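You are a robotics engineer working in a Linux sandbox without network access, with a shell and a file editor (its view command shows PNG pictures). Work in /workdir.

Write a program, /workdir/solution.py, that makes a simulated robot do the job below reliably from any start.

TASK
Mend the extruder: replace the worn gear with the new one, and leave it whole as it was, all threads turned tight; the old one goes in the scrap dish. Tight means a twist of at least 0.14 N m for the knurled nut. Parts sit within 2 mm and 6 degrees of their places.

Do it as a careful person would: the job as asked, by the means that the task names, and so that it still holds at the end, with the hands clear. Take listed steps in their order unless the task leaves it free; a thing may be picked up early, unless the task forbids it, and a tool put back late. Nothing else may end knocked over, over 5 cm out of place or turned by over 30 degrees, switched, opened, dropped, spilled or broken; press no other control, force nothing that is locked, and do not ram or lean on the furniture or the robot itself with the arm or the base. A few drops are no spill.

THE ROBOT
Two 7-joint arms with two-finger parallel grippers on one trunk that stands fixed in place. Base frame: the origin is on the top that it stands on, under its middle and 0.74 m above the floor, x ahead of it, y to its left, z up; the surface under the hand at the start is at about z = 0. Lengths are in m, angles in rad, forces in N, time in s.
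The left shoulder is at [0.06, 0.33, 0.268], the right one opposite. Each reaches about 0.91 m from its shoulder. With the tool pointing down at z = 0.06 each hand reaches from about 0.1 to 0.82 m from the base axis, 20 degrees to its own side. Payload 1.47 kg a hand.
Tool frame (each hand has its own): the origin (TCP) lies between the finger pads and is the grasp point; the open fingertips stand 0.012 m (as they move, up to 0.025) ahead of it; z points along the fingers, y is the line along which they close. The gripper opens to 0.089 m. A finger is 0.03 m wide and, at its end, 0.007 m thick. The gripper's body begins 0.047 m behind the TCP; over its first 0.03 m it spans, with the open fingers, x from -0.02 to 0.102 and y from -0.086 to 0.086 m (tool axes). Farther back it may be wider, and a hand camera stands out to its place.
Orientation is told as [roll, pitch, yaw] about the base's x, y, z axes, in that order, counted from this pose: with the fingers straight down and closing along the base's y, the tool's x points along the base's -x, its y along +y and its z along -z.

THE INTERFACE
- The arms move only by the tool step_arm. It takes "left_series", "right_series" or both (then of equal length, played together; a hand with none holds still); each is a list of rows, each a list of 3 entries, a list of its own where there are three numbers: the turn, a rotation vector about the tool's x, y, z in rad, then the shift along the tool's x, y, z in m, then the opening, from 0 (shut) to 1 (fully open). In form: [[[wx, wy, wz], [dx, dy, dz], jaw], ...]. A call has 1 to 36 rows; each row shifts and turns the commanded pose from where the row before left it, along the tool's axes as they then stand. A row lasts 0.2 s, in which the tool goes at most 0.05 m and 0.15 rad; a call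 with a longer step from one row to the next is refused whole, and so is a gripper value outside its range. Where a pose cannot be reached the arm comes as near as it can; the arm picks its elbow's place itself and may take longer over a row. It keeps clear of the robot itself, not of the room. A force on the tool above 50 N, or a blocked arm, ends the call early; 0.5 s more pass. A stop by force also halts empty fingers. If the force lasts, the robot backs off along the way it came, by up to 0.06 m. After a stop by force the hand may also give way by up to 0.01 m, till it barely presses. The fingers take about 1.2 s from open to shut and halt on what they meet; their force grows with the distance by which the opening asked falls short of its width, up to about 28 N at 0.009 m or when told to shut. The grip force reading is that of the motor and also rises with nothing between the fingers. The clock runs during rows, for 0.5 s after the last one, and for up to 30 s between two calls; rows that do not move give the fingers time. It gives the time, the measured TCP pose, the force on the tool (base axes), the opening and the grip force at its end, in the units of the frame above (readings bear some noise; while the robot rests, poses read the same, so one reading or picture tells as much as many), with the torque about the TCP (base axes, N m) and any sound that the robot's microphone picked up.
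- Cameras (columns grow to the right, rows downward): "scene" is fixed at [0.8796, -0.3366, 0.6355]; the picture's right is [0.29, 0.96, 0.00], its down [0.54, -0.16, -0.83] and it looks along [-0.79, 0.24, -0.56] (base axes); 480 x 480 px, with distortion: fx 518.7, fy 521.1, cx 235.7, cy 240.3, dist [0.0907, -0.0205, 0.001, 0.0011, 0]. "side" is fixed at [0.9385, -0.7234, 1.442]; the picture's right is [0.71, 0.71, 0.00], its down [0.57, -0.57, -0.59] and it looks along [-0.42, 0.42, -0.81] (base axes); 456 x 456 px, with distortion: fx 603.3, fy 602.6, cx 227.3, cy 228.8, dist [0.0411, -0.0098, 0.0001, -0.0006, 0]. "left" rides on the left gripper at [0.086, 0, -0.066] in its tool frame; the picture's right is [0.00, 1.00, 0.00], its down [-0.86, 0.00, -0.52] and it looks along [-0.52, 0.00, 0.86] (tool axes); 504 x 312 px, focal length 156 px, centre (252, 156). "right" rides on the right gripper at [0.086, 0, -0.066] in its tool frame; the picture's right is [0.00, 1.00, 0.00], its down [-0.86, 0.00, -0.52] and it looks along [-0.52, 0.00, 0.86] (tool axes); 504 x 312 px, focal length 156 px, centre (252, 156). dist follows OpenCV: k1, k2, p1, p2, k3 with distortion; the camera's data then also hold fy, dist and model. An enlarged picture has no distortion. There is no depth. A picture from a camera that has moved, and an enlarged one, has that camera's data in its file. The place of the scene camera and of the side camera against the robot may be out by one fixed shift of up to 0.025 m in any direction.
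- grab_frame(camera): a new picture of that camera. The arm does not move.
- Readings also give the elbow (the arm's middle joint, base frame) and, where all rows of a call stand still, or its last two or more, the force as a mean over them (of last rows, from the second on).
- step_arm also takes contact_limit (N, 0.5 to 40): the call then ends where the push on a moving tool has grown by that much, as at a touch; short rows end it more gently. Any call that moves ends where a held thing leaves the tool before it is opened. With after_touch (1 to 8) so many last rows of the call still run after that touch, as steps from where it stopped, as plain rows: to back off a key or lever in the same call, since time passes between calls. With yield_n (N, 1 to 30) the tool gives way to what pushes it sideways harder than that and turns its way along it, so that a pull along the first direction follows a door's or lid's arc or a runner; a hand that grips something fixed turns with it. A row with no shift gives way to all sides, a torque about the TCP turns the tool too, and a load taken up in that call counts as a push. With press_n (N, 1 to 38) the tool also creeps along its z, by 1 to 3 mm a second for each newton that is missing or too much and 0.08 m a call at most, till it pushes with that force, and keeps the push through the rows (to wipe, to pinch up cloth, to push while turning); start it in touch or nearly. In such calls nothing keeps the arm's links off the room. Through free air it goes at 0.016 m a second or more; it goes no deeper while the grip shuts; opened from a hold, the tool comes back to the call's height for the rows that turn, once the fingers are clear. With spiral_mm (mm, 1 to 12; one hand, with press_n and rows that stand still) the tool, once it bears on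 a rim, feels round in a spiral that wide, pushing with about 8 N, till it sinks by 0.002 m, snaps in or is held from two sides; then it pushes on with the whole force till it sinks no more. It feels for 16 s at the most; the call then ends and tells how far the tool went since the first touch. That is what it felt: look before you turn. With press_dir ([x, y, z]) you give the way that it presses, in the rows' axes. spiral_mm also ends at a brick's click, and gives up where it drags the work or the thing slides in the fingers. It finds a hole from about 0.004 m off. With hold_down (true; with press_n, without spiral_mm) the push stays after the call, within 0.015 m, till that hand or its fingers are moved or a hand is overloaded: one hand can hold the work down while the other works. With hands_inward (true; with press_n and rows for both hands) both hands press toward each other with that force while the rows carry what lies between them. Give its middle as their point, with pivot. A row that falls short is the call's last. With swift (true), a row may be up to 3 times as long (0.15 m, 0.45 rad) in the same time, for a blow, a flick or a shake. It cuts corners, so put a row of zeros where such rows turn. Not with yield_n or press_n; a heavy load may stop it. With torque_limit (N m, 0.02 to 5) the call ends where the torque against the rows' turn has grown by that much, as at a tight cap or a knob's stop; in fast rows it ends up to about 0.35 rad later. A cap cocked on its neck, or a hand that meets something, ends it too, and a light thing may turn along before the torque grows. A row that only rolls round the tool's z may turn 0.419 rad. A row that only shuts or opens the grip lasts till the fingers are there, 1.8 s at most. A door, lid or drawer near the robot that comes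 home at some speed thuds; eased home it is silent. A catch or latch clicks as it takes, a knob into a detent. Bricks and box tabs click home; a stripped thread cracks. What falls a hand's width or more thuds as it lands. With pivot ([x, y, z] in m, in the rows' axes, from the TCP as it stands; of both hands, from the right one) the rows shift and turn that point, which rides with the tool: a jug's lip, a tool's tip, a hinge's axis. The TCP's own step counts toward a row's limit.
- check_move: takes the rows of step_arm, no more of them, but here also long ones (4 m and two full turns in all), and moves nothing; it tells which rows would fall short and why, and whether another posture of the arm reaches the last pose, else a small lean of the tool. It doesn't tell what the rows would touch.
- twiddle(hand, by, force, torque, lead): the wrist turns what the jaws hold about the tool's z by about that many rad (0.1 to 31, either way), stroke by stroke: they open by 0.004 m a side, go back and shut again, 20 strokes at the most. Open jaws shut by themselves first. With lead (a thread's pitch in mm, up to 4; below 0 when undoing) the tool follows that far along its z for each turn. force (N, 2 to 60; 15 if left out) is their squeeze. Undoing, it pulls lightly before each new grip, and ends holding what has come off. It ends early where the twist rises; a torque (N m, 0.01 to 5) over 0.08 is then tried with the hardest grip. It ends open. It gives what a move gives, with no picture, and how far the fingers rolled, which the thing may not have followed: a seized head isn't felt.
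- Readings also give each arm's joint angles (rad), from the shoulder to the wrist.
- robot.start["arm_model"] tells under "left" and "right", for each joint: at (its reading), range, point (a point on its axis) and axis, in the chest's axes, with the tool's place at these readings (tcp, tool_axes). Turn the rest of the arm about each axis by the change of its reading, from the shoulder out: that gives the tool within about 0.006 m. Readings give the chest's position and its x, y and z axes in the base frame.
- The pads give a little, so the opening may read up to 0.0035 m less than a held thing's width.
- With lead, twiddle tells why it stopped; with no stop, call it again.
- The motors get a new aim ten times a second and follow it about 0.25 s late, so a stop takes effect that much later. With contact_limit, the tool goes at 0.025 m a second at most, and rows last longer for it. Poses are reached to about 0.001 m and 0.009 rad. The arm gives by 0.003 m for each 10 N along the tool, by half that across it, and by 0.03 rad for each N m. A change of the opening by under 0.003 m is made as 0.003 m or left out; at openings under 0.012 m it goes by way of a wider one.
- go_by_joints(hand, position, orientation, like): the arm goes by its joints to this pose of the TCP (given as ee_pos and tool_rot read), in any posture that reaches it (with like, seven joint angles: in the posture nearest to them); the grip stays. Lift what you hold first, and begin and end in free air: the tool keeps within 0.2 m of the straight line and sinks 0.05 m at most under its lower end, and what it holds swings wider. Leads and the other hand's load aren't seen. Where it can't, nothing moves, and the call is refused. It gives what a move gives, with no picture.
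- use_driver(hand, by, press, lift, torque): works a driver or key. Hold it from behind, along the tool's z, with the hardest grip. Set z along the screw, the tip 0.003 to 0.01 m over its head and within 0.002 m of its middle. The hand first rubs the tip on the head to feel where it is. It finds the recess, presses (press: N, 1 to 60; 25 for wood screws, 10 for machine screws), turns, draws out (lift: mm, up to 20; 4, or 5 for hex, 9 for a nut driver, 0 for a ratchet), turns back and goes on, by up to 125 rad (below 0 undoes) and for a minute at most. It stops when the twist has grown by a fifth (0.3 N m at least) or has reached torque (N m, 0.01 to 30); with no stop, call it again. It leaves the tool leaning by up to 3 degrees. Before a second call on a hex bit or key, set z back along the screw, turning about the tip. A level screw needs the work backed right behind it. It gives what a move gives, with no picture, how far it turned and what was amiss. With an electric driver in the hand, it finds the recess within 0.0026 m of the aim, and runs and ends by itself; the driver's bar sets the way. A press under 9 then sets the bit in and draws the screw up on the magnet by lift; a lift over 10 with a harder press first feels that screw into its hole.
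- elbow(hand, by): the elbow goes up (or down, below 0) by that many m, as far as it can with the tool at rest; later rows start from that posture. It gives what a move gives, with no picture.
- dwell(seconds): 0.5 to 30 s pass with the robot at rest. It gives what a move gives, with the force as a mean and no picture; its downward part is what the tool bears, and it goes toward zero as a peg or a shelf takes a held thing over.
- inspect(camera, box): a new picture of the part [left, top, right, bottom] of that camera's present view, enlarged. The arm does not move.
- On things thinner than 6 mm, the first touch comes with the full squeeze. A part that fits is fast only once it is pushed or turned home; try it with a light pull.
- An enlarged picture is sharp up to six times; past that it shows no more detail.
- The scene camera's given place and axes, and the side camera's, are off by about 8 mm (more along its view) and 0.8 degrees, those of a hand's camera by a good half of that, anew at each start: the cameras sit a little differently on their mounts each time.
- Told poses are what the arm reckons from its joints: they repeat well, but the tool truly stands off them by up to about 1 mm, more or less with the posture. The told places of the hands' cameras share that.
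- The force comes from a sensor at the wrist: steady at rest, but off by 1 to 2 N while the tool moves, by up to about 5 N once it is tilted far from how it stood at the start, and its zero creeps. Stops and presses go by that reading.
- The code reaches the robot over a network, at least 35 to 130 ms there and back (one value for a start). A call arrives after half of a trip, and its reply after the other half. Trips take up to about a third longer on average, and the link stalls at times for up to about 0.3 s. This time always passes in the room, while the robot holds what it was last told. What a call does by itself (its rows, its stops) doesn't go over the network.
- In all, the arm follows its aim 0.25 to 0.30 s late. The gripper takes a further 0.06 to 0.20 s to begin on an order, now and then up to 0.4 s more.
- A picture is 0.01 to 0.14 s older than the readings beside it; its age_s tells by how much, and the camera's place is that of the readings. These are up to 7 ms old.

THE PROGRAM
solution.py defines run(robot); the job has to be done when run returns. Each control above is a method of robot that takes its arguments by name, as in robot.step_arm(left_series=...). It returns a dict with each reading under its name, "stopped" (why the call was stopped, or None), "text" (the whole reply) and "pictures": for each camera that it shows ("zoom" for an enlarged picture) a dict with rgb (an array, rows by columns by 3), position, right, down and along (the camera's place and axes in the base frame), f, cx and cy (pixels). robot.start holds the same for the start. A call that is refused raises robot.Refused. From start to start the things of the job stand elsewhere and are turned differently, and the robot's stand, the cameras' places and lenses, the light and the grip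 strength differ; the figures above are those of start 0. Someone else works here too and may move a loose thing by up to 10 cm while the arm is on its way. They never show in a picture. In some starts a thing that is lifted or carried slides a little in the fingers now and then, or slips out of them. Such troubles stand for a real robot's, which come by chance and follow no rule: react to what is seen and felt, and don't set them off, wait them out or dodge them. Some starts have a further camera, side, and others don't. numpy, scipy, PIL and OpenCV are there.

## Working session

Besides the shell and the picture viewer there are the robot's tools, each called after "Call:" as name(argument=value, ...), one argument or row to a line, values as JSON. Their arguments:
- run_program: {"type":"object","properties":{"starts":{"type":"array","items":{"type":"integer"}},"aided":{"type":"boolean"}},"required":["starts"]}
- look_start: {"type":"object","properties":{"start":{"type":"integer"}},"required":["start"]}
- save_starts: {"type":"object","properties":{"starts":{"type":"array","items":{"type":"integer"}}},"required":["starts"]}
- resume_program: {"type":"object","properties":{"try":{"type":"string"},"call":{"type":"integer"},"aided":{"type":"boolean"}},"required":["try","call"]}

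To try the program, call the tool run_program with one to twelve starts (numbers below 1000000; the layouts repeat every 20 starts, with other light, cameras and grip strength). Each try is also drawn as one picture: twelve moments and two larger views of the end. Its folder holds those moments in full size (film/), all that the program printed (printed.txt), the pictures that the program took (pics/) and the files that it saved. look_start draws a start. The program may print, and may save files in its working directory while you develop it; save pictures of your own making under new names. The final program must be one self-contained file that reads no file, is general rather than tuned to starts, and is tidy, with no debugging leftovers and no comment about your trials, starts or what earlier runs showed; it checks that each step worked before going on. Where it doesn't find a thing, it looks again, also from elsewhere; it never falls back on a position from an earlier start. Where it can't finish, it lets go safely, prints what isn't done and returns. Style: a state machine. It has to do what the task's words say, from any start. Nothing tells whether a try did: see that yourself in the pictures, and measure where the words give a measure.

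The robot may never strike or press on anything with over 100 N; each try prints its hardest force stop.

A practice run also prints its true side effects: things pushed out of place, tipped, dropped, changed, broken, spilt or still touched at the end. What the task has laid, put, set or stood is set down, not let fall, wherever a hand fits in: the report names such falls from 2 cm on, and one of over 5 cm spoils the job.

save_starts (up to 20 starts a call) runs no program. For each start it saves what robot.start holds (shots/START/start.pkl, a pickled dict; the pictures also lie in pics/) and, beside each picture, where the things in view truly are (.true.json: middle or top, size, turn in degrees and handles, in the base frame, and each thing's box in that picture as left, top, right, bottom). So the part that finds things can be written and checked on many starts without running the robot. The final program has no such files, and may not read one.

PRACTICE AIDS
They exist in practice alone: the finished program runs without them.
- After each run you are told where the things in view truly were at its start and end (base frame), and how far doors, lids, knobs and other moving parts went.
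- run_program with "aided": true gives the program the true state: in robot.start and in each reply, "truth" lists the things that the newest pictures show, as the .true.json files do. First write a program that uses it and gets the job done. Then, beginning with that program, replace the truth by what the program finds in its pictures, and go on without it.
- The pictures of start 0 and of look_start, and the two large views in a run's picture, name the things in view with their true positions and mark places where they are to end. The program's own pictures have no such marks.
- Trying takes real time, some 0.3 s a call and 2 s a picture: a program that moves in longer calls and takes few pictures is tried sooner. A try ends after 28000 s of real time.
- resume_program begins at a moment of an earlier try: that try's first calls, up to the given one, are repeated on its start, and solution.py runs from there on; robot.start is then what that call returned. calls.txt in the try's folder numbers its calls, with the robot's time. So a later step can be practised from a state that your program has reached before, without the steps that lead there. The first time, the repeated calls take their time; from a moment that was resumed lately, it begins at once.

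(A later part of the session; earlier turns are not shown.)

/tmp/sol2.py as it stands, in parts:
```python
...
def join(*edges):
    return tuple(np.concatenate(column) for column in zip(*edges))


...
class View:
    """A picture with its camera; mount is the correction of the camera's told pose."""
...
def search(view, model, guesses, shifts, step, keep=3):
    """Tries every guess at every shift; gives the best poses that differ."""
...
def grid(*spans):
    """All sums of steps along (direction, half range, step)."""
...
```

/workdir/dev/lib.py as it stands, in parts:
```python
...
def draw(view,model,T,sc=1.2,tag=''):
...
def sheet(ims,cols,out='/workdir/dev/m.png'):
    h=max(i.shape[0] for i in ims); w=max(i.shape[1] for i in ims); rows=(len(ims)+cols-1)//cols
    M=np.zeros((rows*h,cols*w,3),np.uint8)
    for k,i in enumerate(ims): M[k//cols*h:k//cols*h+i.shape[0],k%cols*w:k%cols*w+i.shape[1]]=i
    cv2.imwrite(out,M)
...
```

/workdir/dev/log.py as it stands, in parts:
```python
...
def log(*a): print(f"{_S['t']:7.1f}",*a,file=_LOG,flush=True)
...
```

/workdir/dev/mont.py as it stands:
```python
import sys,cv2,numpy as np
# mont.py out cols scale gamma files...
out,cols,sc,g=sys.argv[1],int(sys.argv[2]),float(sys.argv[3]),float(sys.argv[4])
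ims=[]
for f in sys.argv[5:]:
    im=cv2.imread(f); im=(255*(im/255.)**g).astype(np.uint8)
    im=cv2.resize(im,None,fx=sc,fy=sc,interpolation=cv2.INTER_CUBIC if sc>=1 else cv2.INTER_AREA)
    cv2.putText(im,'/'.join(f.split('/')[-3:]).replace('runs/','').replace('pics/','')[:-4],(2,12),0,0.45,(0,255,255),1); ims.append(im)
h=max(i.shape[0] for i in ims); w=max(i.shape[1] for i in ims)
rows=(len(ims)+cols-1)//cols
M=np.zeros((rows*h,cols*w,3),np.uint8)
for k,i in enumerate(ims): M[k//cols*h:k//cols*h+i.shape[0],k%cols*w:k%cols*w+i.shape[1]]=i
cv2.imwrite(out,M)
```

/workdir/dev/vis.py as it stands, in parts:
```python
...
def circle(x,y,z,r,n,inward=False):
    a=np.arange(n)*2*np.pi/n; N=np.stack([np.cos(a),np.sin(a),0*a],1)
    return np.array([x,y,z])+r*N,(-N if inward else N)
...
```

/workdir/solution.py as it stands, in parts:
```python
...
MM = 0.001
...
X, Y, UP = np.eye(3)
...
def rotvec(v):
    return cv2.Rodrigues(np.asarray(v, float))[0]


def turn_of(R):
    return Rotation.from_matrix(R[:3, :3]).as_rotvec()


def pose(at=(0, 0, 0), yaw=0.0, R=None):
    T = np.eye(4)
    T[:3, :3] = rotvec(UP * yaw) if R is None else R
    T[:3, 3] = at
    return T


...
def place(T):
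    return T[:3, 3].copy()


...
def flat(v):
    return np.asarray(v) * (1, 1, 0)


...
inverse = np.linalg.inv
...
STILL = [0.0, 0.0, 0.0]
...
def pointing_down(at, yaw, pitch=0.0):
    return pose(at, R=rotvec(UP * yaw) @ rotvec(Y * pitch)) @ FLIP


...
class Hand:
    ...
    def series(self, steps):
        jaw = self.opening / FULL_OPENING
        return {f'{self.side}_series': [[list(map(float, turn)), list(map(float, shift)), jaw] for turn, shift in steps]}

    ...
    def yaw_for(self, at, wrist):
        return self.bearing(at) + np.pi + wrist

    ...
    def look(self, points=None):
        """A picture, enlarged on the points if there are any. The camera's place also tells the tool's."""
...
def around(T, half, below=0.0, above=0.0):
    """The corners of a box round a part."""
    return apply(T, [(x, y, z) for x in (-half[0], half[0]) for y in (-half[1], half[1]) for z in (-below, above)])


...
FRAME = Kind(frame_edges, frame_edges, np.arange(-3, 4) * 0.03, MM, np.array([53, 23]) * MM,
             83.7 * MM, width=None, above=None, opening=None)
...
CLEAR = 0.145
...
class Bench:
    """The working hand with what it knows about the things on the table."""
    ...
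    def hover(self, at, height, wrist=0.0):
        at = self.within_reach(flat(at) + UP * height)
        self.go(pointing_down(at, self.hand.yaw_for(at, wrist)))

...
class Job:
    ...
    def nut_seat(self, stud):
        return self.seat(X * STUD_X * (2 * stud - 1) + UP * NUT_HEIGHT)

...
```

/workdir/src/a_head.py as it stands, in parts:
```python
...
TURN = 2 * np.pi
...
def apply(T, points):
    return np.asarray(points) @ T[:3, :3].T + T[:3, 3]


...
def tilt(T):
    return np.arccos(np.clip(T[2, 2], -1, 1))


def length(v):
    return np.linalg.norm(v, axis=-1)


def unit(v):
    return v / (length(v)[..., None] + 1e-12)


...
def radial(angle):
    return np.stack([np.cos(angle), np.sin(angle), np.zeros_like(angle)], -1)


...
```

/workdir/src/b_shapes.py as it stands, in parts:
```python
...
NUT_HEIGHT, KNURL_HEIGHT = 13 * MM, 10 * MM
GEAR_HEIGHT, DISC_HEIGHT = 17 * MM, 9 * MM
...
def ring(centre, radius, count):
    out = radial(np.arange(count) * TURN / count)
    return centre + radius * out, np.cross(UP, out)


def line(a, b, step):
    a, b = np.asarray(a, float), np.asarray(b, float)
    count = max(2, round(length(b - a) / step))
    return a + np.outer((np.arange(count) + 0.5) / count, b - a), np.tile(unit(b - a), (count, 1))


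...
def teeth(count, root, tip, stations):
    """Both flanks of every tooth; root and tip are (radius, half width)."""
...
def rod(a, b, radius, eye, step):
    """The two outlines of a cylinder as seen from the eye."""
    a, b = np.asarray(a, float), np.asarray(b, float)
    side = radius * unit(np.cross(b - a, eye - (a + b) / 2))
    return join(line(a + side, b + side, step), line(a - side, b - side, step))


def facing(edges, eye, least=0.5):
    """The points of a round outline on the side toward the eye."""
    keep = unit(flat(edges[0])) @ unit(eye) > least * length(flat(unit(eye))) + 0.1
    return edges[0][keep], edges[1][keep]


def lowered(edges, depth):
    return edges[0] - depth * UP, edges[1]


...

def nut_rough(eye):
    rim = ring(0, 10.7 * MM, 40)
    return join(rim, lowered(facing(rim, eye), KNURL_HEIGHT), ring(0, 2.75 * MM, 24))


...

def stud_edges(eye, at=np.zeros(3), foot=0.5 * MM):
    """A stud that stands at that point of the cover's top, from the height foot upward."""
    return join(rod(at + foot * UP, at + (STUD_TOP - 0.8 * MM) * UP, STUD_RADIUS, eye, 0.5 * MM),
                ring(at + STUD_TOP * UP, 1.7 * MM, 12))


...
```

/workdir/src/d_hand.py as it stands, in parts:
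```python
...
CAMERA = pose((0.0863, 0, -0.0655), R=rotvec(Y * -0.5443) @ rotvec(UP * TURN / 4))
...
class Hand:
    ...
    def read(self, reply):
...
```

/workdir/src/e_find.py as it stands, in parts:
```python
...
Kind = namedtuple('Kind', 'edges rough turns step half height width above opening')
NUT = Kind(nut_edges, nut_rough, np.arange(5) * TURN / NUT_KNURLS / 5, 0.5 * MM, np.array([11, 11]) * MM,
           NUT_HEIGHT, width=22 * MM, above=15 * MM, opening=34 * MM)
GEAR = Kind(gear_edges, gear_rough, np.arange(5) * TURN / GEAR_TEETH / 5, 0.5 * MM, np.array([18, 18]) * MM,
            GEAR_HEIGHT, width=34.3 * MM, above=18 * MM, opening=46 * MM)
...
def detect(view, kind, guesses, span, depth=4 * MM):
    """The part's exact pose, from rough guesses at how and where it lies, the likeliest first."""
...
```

View /tmp/m.png

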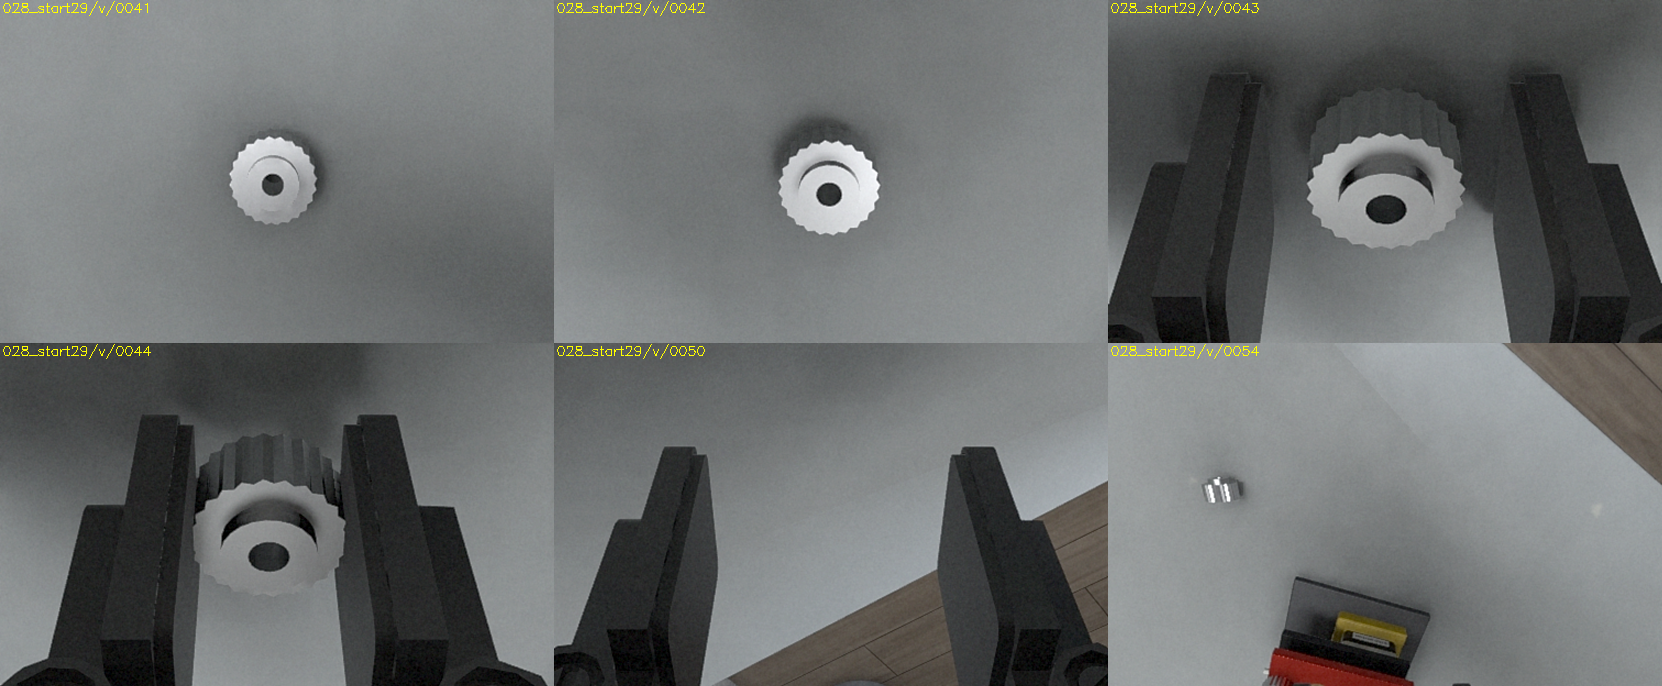

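```bash
cd /workdir && python3 - <<'E'
import glob,re,numpy as np
rows=[]
for f in glob.glob('runs/02[4-9]*/log.txt'):
    for l in open(f):
        m=re.search(r'\. ([lr]) \[\s*([-\d.]+)\s+([-\d.]+)\s+([-\d.]+)\s*\] y([-\d.]+) wr([-\d.]+) q3 ([-\d.]+) ex([-\d.]+)',l)
        if m:
            s=1 if m[1]=='l' else -1; x,y,z,yaw,wr,q3,ex=map(float,m.groups()[1:])
            rows.append((x/1e3,s*y/1e3,z/1e3,wr*s,q3*s,ex))
R=np.array(rows); print(R.shape)
x,y,z,wr,q3,ex=R.T
for zlo,zhi in ((0.13,0.17),(0.19,0.21),(0.23,0.31)):
    print('z',zlo,zhi,' rows: y (own side +), cols x from 0.10 step 0.04')
    for y0 in np.arange(0.5,-0.35,-0.08):
        print(f'{y0:5.2f}',' '.join((f'{ex[k].min():6.2f}' if (k:=(z>zlo)&(z<zhi)&(abs(y-y0)<0.04)&(abs(x-x0)<0.02)).any() else '     .') for x0 in np.arange(0.10,0.56,0.04)))
r=np.hypot(x-0.06,y-0.33); c=(x-0.06)/r; sn=(y-0.33)/r
A=np.c_[np.ones_like(x),c,c*r,c*z,sn*q3,sn*q3*r]; w=np.linalg.lstsq(A,ex,rcond=None)[0]; print(w,np.std(A@w-ex))
k=np.argsort(ex)[:400:25]; print(np.round(R[k],2))
E
```

```text
(7922, 6)
z 0.13 0.17  rows: y (own side +), cols x from 0.10 step 0.04
 0.50      .      .      .      .      .      .      .      .      .      .      .      .
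 0.42      .      .      .      .      .      .      .  -0.01      .      .      .      .
 0.34      .      .      .      .      .      .      .  -0.01   0.03      .      .      .
 0.26      .      .      .      .      .      .  -0.06  -0.00   0.03      .      .      .
 0.18      .      .      .      .  -0.10  -0.02  -0.06  -0.06   0.07   0.10      .      .
 0.10      .      .  -0.06  -0.08  -0.07  -0.05   0.01   0.03   0.06   0.10   0.17      .
 0.02      .  -0.01  -0.11  -0.11  -0.07  -0.01   0.05   0.07   0.10   0.11   0.18      .
-0.06      .      .   0.02  -0.02   0.07   0.08   0.10   0.12      .   0.18   0.19      .
-0.14      .      .   0.09   0.09   0.10   0.11   0.12   0.14   0.17   0.16      .      .
-0.22      .      .      .   0.10   0.08   0.10   0.10      .   0.23   0.23      .      .
-0.30      .      .      .      .      .      .   0.13      .   0.23      .      .      .
z 0.19 0.21  rows: y (own side +), cols x from 0.10 step 0.04
 0.50      .      .      .      .      .  -0.11      .      .   0.02      .      .   0.15
 0.42      .      .      .      .      .      .      .      .      .      .      .      .
 0.34      .      .      .      .      .  -0.10  -0.10  -0.02   0.01      .      .   0.13
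 0.26      .      .      .      .      .  -0.11  -0.05  -0.00   0.01      .      .   0.13
 0.18  -0.07  -0.04  -0.17      .  -0.08      .  -0.04  -0.00      .   0.10   0.12      .
 0.10      .      .  -0.13  -0.03      .  -0.07      .      .   0.05      .      .   0.15
 0.02      .      .  -0.06  -0.03  -0.03   0.01   0.06   0.05   0.11      .      .   0.17
-0.06      .      .  -0.03      .   0.06   0.04   0.13   0.13   0.15      .      .      .
-0.14   0.06   0.08   0.07   0.08   0.11   0.10   0.16   0.12   0.14   0.22      .   0.21
-0.22      .   0.09   0.08   0.14   0.14   0.12   0.19   0.21   0.17   0.23   0.20      .
-0.30      .      .      .      .   0.13      .   0.19      .      .      .      .      .
z 0.23 0.31  rows: y (own side +), cols x from 0.10 step 0.04
 0.50      .      .      .      .      .      .      .   0.04      .      .      .      .
 0.42      .      .      .      .      .      .      .      .      .   0.06      .      .
 0.34      .      .      .      .      .      .      .      .   0.02   0.07      .      .
 0.26      .      .      .      .      .      .      .   0.07   0.06   0.08      .      .
 0.18      .      .      .      .  -0.09      .  -0.03  -0.05   0.02      .      .      .
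 0.10      .      .  -0.05  -0.12      .  -0.05  -0.01   0.05   0.05   0.08      .      .
 0.02      .      .      .  -0.04  -0.01  -0.03   0.03   0.06      .      .      .      .
-0.06      .      .  -0.00  -0.03   0.05   0.07      .   0.11      .   0.15   0.18      .
-0.14      .      .      .   0.07   0.10   0.12   0.13      .      .      .      .      .
-0.22      .      .      .      .   0.11      .   0.13      .      .      .      .      .
-0.30      .      .      .      .      .      .      .      .      .      .      .      .
[ 0.06064515 -0.29847007  1.02289882 -0.59462427  0.00413117 -0.11261284] 0.025874673439577514
[[ 0.18  0.16  0.2   2.34 -0.44 -0.17]
 [ 0.26  0.16  0.25 -0.21  0.13 -0.09]
 [ 0.11  0.17  0.2   1.85 -0.15 -0.07]
 [ 0.3   0.23  0.2   2.16  0.23 -0.06]
 [ 0.12  0.16  0.2   1.96 -0.04 -0.04]
 [ 0.23  0.05  0.12  2.12 -0.87 -0.04]
 [ 0.23  0.05  0.14 -0.22 -0.56 -0.03]
 [ 0.26  0.05  0.09  0.52 -1.18 -0.03]
 [ 0.27  0.07  0.14 -0.7  -0.48 -0.02]
 [ 0.31  0.09  0.14  0.7   0.69 -0.01]
 [ 0.21  0.07  0.16 -0.08  0.18 -0.01]
 [ 0.34  0.21  0.12  2.09 -0.23 -0.01]
 [ 0.34  0.21  0.11  2.27 -0.25 -0.01]
 [ 0.17 -0.01  0.11  2.28 -0.86  0.  ]
 [ 0.34  0.21  0.14  0.07  0.17 -0.  ]
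 [ 0.26  0.05  0.11  0.69 -0.81 -0.  ]]
```

```bash
cd /workdir && python3 - <<'E'
import glob,cv2,numpy as np,re
ims=[]
for d in sorted(glob.glob('runs/02[78]*')):
    f=sorted(glob.glob(d+'/room*.png'))[0]; im=cv2.imread(f)[::-1,::-1]
    im=cv2.resize(im,None,fx=2,fy=2,interpolation=cv2.INTER_NEAREST)
    side=[l for l in open(d+'/log.txt') if '     . ' in l][-1].split(' . ')[1][0]
    y=0.33 if side=='l' else -0.33
    cv2.circle(im,(int((0.5-y)*400),int((0.6-0.06)*400)),6,(0,0,255),-1)
    cv2.putText(im,d[5:],(2,12),0,0.45,(0,255,255),1); ims.append(cv2.copyMakeBorder(im,1,1,1,1,cv2.BORDER_CONSTANT,value=(255,0,0)))
ims=ims[:16]
cv2.imwrite('/tmp/m.png',np.vstack([np.hstack(ims[i:i+4]) for i in range(0,16,4)]))
E
python3 dev/mont.py /tmp/m2.png 4 0.85 0.9 $(for s in 1 4 7 9 12 13 16 18; do ls shots/$s/pics/*scene.png; done)
```

```text
(no output)
```

View /tmp/m.png

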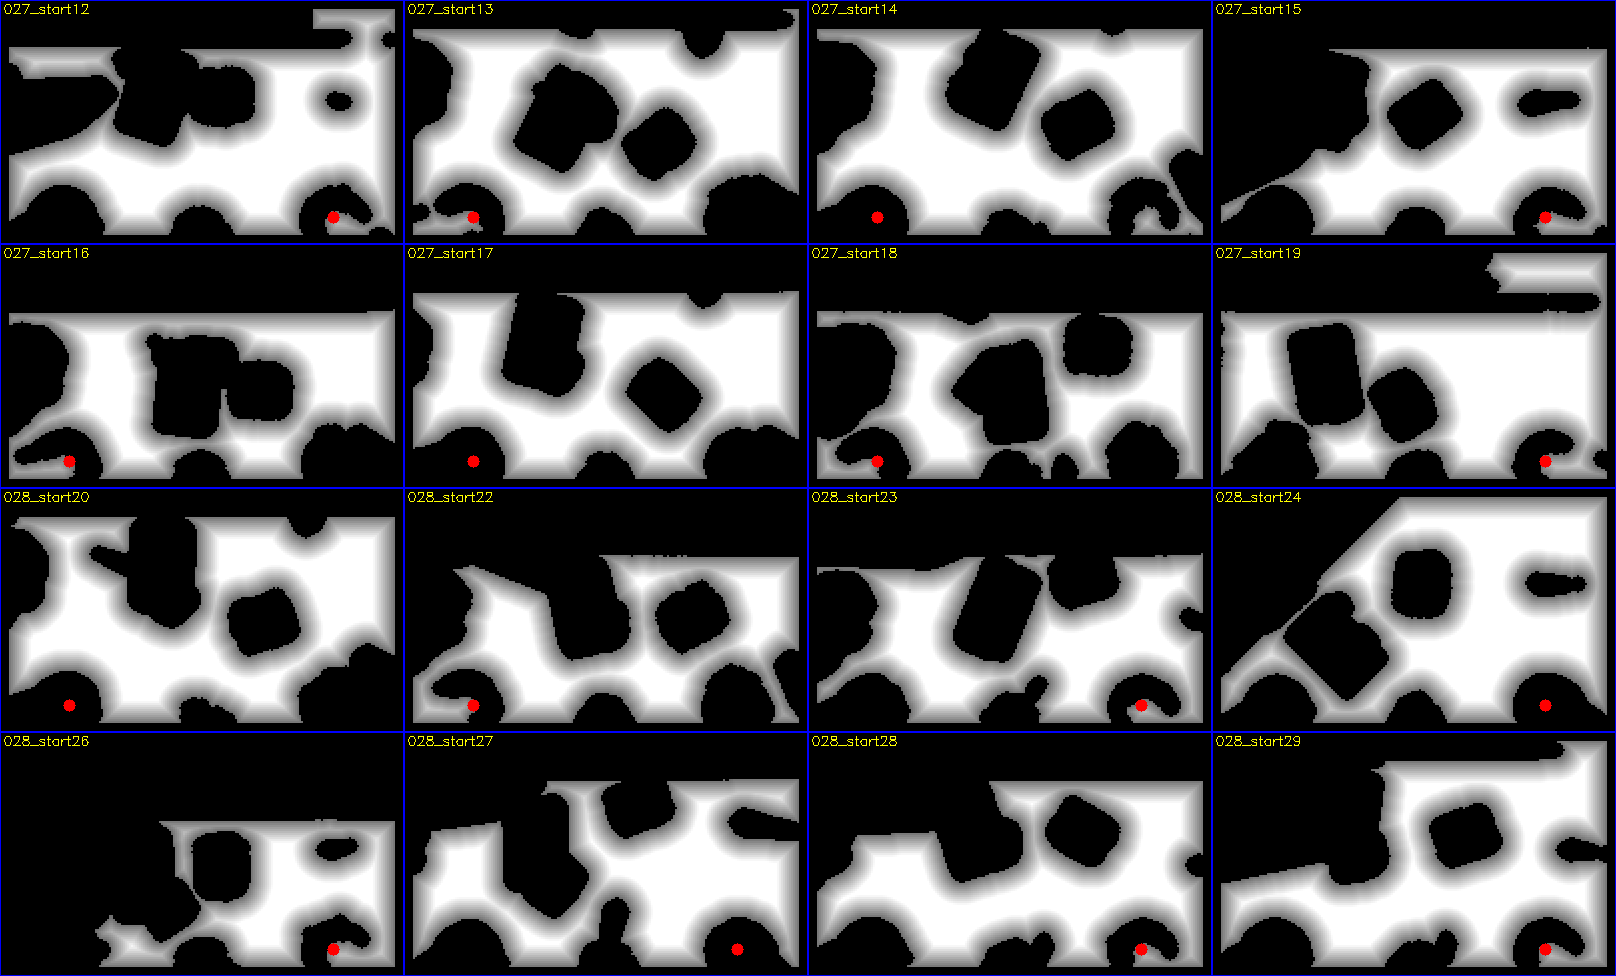

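View /tmp/m2.png

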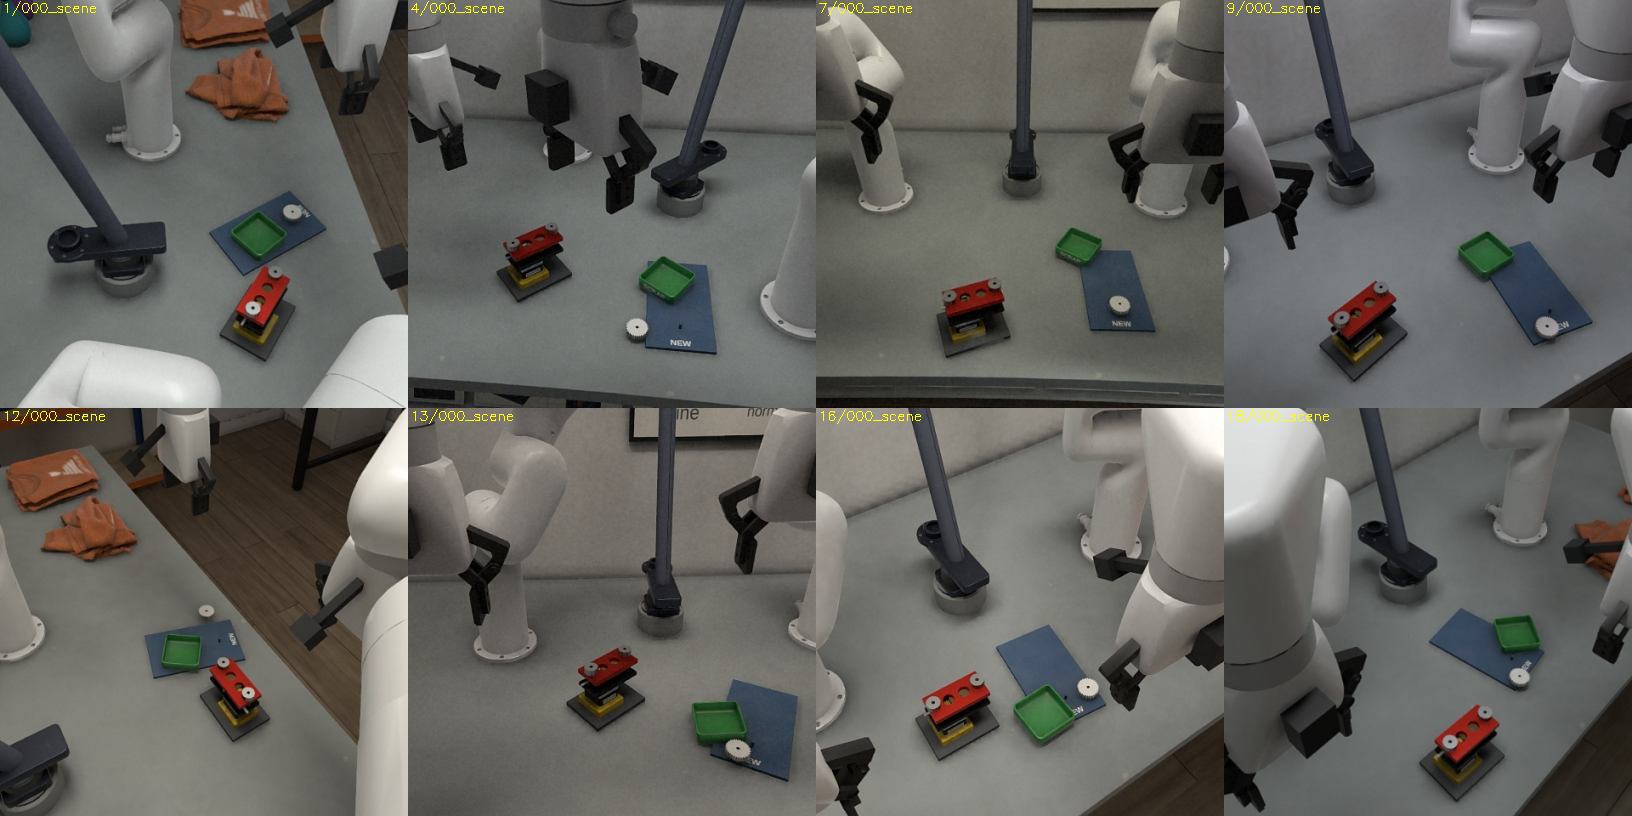

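```bash
cd /workdir && cat > dev/x_res.py <<'E'

def restore(robot, side, mount, cover, yaw, dish, board):
    j=Job(robot); j.hand=j.hands[side=='right']; h=j.hand
    h.mount=pose(np.array(mount[0])*MM,R=rotvec(mount[1]))
    T=pose(np.array(cover)*MM,np.radians(yaw))
    j.bench=b=Bench(h,T,pose(board),pose(dish[:3],np.radians(dish[3]))); b.cover.pose=T; b.table=T[2,3]-FRAME.height
    for s,n in enumerate(b.nuts): n.pose=pose(j.nut_seat(s))
    j.gauged=True
    return j,b,h
def r29(robot):
    return restore(robot,'right',([-2.3,2.53,-6.28],[-0.0035,0.0033,-0.0018]),[343.3,-124,83.01],105,(0.302,0.133,0.025,97),(0.393,0.165,0))
E
cat > dev/x_a.py <<'E'

def run(robot):
    j,b,h=r29(robot)
    at=np.array([0.402,0.003,0.011])
    for wr in (-2.4,-1.6,-0.8,0,0.8,1.6,2.4):
        b.hover(at,CLEAR,wr); v=h.look(around(pose(at),(0.025,0.025),0.011,0.011)); log('close',v.n)
        b.hover(at+np.r_[np.random.uniform(-.05,.05,2),0],0.2,wr); v=h.look(around(pose(at),(0.09,0.09))); log('wide',v.n)
    b.hover(at,CLEAR,0)
    for spot in ((0.42,0.0),(0.42,-0.3),(0.33,-0.33),(0.3,-0.1),(0.22,0.0),(0.25,0.25),(0.5,-0.2)):
        res=[]
        for wr in (-2,-1.5,-1,-0.5,0,0.5,1,1.5,2):
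            p=np.r_[spot,CLEAR]; yaw=h.yaw_for(p,wr)
            a=pointing_down(p,yaw); c=pointing_down(p,yaw,-1.35); d=pointing_down(flat(p)+UP*0.026,yaw,-1.35)
            mid=pointing_down((p+place(h.tool))/2,h.yaw_for((p+place(h.tool))/2,(wr+h.wrist)/2))
            P=[h.tool,mid,a,c,d]; steps=[inverse(x)@y for x,y in zip(P,P[1:])]
            t=robot.check_move(**h.series([(turn_of(s),place(s)) for s in steps]))['text']
            res.append('.' if 'fall short' in t else 'OK'); log(spot,wr,t[:300].replace('\n',' '))
        print(spot,res)
    print(pointing_down(STILL,0,-1.35)[:3,:3].round(2))
E
cat src/[a-g]_*.py dev/log.py dev/x_res.py dev/x_a.py > solution.py
```

```text
(no output)
```

Call:
resume_program(
  try="028_start29",
  call=158,
)

```text
start 29: the program ran to its end; ended at 281 s after 94 calls; force stops 0; side effects: none; picture: runs/029_start29/film.png
truly, at the start (base frame, m): extruder middle [0.345, -0.126, 0.045], turned 106.0 degrees; new gear middle [0.474, 0.128, 0.015], turned -137.0 degrees; extruder cover middle [0.344, -0.122, 0.08], turned 106.0 degrees; knurled nut middle [0.354, -0.158, 0.09], turned 106.0 degrees; knurled nut middle [0.333, -0.087, 0.09], turned 106.0 degrees; worn gear middle [0.342, -0.116, 0.067], turned 106.0 degrees; scrap dish top [0.302, 0.133, 0.01], turned 97.0 degrees; parts board middle [0.393, 0.165, 0.009], turned 83.0 degrees; scrap dish middle [0.302, 0.133, 0.017], turned -83.0 degrees
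truly, at the end (base frame, m): extruder middle [0.344, -0.128, 0.045], turned 105.0 degrees; new gear middle [0.474, 0.128, 0.015], turned -137.0 degrees; extruder cover middle [0.343, -0.124, 0.08], turned 105.0 degrees; knurled nut middle [0.402, 0.003, 0.011], turned -57.0 degrees; knurled nut middle [0.333, -0.088, 0.09], turned 105.0 degrees; worn gear middle [0.341, -0.118, 0.067], turned 105.0 degrees; scrap dish top [0.302, 0.133, 0.01], turned 97.0 degrees; scrap dish middle [0.302, 0.133, 0.017], turned -83.0 degrees; parts board middle [0.393, 0.165, 0.009], turned 83.0 degrees; orange t-shirt middle [0.385, 0.566, 0.026], its own corners (two of the hem, then the upper outer ends) [[0.474, 0.519, 0.002], [0.357, 0.637, 0.002], [0.338, 0.615, 0.016], [0.408, 0.492, 0.001]], the middle of its top edge [0.277, 0.63, 0.008], 20% lying open
(0.42, 0.0) ['OK', 'OK', 'OK', '.', '.', '.', 'OK', 'OK', 'OK']
(0.42, -0.3) ['OK', 'OK', 'OK', 'OK', 'OK', 'OK', 'OK', 'OK', 'OK']
(0.33, -0.33) ['OK', 'OK', 'OK', 'OK', 'OK', 'OK', 'OK', 'OK', 'OK']
(0.3, -0.1) ['OK', 'OK', 'OK', 'OK', 'OK', 'OK', 'OK', 'OK', 'OK']
(0.22, 0.0) ['OK', 'OK', 'OK', 'OK', 'OK', 'OK', '.', 'OK', '.']
(0.25, 0.25) ['OK', 'OK', '.', '.', '.', '.', '.', '.', '.']
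(0.5, -0.2) ['OK', 'OK', 'OK', '.', '.', '.', 'OK', 'OK', 'OK']
[[-0.22  0.    0.98]
 [ 0.    1.    0.  ]
 [-0.98  0.   -0.22]]
```

```bash
cd /workdir && R=runs/029_start29/v; python3 dev/mont.py /tmp/m.png 4 0.85 0.8 $R/000[3-9].png $R/001[0-4].png; grep -m3 "fall short" runs/029_start29/log.txt | cut -c1-330
```

```text
  273.0 (0.42, 0.0) -0.5 right hand would fall short: row 3, 4 (row 3: the arm is stretched; short by 0.001 m and 0.262 rad; no clear posture reaches the last pose from here; it does with the tool turned by [0.175, -0.332, -0.367] rad about the base axes)
  273.0 (0.42, 0.0) 0 right hand would fall short: row 3, 4 (row 3: the arm is stretched; short by 0.001 m and 0.401 rad; no clear posture reaches the last pose from here)
  273.0 (0.42, 0.0) 0.5 right hand would fall short: row 3, 4 (row 3: the arm is stretched; short by 0.001 m and 0.262 rad; no clear posture reaches the last pose from here; it does with the tool turned by [0.489, -0.175, 0.0] rad about the base axes)
```

View /tmp/m.png

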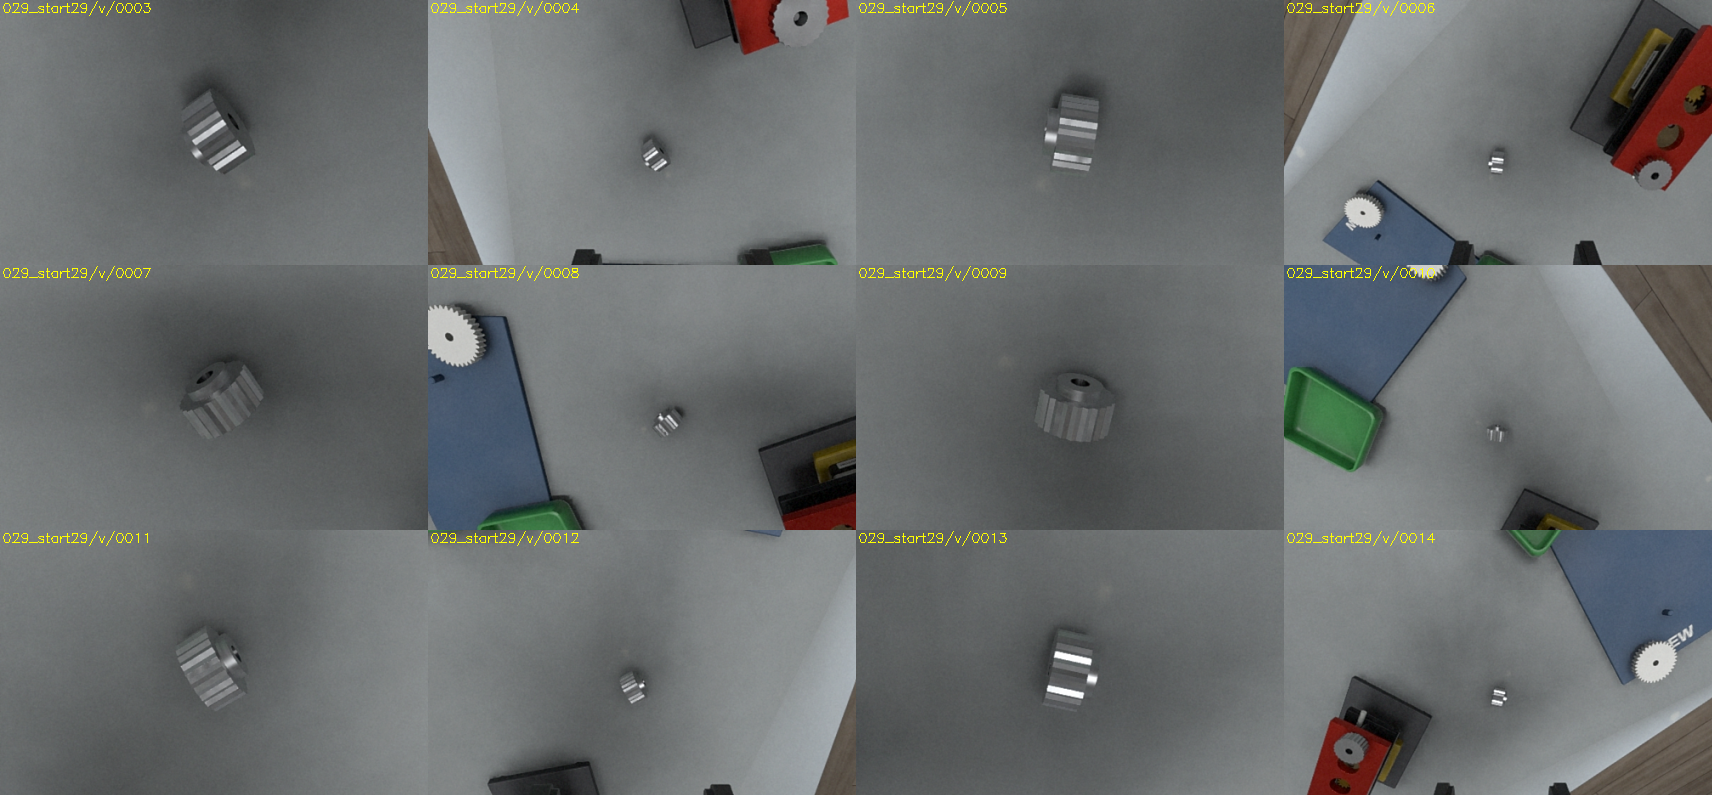

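```bash
cd /workdir && cp -r src /workdir/dev/src_before_flip && python3 - <<'E'
p='src/b_shapes.py'; s=open(p).read()
a=s.index('def nut_rough(eye):'); b=s.index('def stud_edges(')
s=s[:a]+'''class Wheel(namedtuple('Wheel', 'count root tip thickness hub height bore')):
    """A toothed disc with a hub under it; root and tip are a tooth's (radius, half width)."""

    def hull(self):
        disc = ring(0, self.tip[0], 24)[0]
        return np.concatenate([disc, disc - UP * self.thickness, ring(-UP * self.height, self.hub, 24)[0]])

    def rough(self, eye):
        rim = ring(0, (self.root[0] + self.tip[0]) / 2, 44)
        return self.with_rim(eye, rim, rim, 20)

    def edges(self, eye):
        rim = flanks = teeth(self.count, self.root, self.tip, (0.35, 0.65))
        if self.tip[1]:
            roots = tuple(column[1::2] for column in ring(0, self.root[0] + 0.16 * MM, 2 * self.count))
            rim = join(flanks, roots, ring(0, self.tip[0] - 0.25 * MM, self.count))
        return self.with_rim(eye, rim, tuple(column[:0] for column in rim) if self.tip[1] else rim, 40)

    def with_rim(self, eye, rim, far_rim, count):
        rise = unit(eye + UP * self.thickness / 2)[2]
        radius = (self.root[0] + self.tip[0]) / 2
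        bore, collar = ring(0, self.bore, count), ring(-UP * self.height, self.hub, count)
        if rise > 0.5:
            return join(rim, lowered(facing(far_rim, eye), self.thickness), bore)
        if rise < -0.5:
            return join(lowered(rim, self.thickness), facing(far_rim, eye), lowered(bore, self.height), collar)
        near = facing(ring(0, radius, 44), eye, 0)
        ridges = facing(ring(0, self.tip[0], self.count), eye, 0.3)[0]
        parts = [near, lowered(near, self.thickness), rod(STILL, -UP * self.thickness, radius, eye, 1.5 * MM),
                 *(line(p, p - UP * self.thickness, 3 * MM) for p in ridges)]
        if rise < 0.2:
            parts += [facing(collar, eye, 0), rod(-UP * self.thickness, -UP * self.height, self.hub, eye, MM)]
        if abs(rise) > 0.2:
            parts += [lowered(bore, self.height * (rise < 0)),
                      lowered(facing(ring(0, radius, 44), eye * (-1, -1, 1), 0), self.thickness * (rise < 0))]
        return join(*parts)


NUT_SHAPE = Wheel(24, (10.37 * MM, 1.3 * MM), (11.07 * MM, 0), 10 * MM, 6.5 * MM, NUT_HEIGHT, 2.75 * MM)
GEAR_SHAPE = Wheel(34, (15.77 * MM, 1.25 * MM), (18.2 * MM, 0.25 * MM), 9 * MM, 7.8 * MM, GEAR_HEIGHT, 2.6 * MM)


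'''+s[b:]
open(p,'w').write(s)
p='src/e_find.py'; s=open(p).read()
s=s.replace('Kind(nut_edges, nut_rough,','Kind(NUT_SHAPE.edges, NUT_SHAPE.rough,').replace('Kind(gear_edges, gear_rough,','Kind(GEAR_SHAPE.edges, GEAR_SHAPE.rough,')
open(p,'w').write(s)
E
cat >> dev/lib.py <<'E'
def V(run,n):
    d=pickle.load(open(f'/workdir/runs/{run}/v/{n:04d}.pkl','rb')); d['rgb']=cv2.imread(f'/workdir/runs/{run}/v/{n:04d}.png')[:,:,::-1]
    v=View(d,d['mount']); v.tool=v.told@inverse(CAMERA); v.name=f'{run} {n}'; return v
def axis(T): return f"c {np.round(apply(T,(0,0,-0.005))*1000,1)} tilt {np.degrees(tilt(T)):.0f} dir {np.degrees(np.arctan2(T[1,2],T[0,2])):.0f}"
E
cat > /tmp/t1.py <<'E'
exec(open('/workdir/dev/lib.py').read())
def rests(shape):
    Rs=[np.eye(3),rotvec(X*np.pi)]+[rotvec(radial(a)*np.pi/2) for a in np.arange(16)*TURN/16]
    out=[]
    for R in Rs:
        h=apply(pose(R=R),shape.hull()); out.append(pose(-flat(R@(-UP*shape.thickness/2))-UP*h[:,2].min(),R=R))
    return out
ims=[]
at=np.array([0.402,0.003,-0.0007])
for n in range(1,15):
    v=V('029_start29',n)
    if v.f<500 and n<3: continue
    t=time.time()
    if n%2==1:
        fit=detect(v,NUT,[pose(at+(0.002,-0.002,0.003))@r for r in rests(NUT_SHAPE)],6*MM,0.012)
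        print(n,'close',f'{fit.quality:.2f}',axis(fit.pose),f'{time.time()-t:.1f}s')
        ims.append(draw(v,NUT.edges,fit.pose,2.2,f'{fit.quality:.2f}')[170:520,330:780])
    else:
        g=search(v,NUT.rough,[pose(at+(0.02,0.03,0.003))@r for r in rests(NUT_SHAPE)],grid((X,0.08,2*MM),(Y,0.08,2*MM)),2*MM,keep=12)
        print(n,'wide',[(round(float(f.quality),2),int(length(place(f.pose)-at)<0.02)) for f in g[:8]],f'{time.time()-t:.1f}s')
sheet(ims,3,'/tmp/m.png')
E
python3 /tmp/t1.py; ls runs/029_start29/v | head -4
```

```text
3 close 0.38 c [400.9   7.9  -5.6] tilt 177 dir -162 0.9s
4 wide [(0.39, 1), (0.35, 1), (0.32, 1), (0.32, 0), (0.31, 1), (0.3, 1), (0.29, 1), (0.28, 1)] 0.8s
5 close 0.47 c [403.1  -1.7   5.1] tilt 88 dir 38 0.7s
6 wide [(0.37, 1), (0.36, 1), (0.28, 0), (0.27, 0), (0.27, 1), (0.26, 0), (0.26, 0), (0.26, 1)] 0.8s
7 close 0.47 c [400.8   1.9  10. ] tilt 90 dir -150 0.8s
8 wide [(0.41, 1), (0.39, 1), (0.37, 1), (0.33, 1), (0.32, 0), (0.27, 1), (0.27, 1), (0.27, 0)] 0.7s
9 close 0.47 c [401.6   2.6  11.9] tilt 90 dir -151 0.8s
10 wide [(0.3, 1), (0.27, 1), (0.25, 1), (0.25, 1), (0.24, 1), (0.24, 1), (0.22, 1), (0.22, 1)] 0.7s
11 close 0.43 c [399.7   2.4   6.1] tilt 90 dir 26 0.7s
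12 wide [(0.39, 1), (0.35, 1), (0.33, 1), (0.31, 1), (0.3, 1), (0.3, 1), (0.28, 1), (0.27, 1)] 0.8s
13 close 0.40 c [397.    5.8  18.2] tilt 89 dir -134 0.7s
14 wide [(0.32, 1), (0.3, 1), (0.26, 1), (0.26, 0), (0.25, 1), (0.25, 1), (0.25, 1), (0.24, 1)] 0.8s
0001.pkl
0001.png
0002.pkl
0002.png
```

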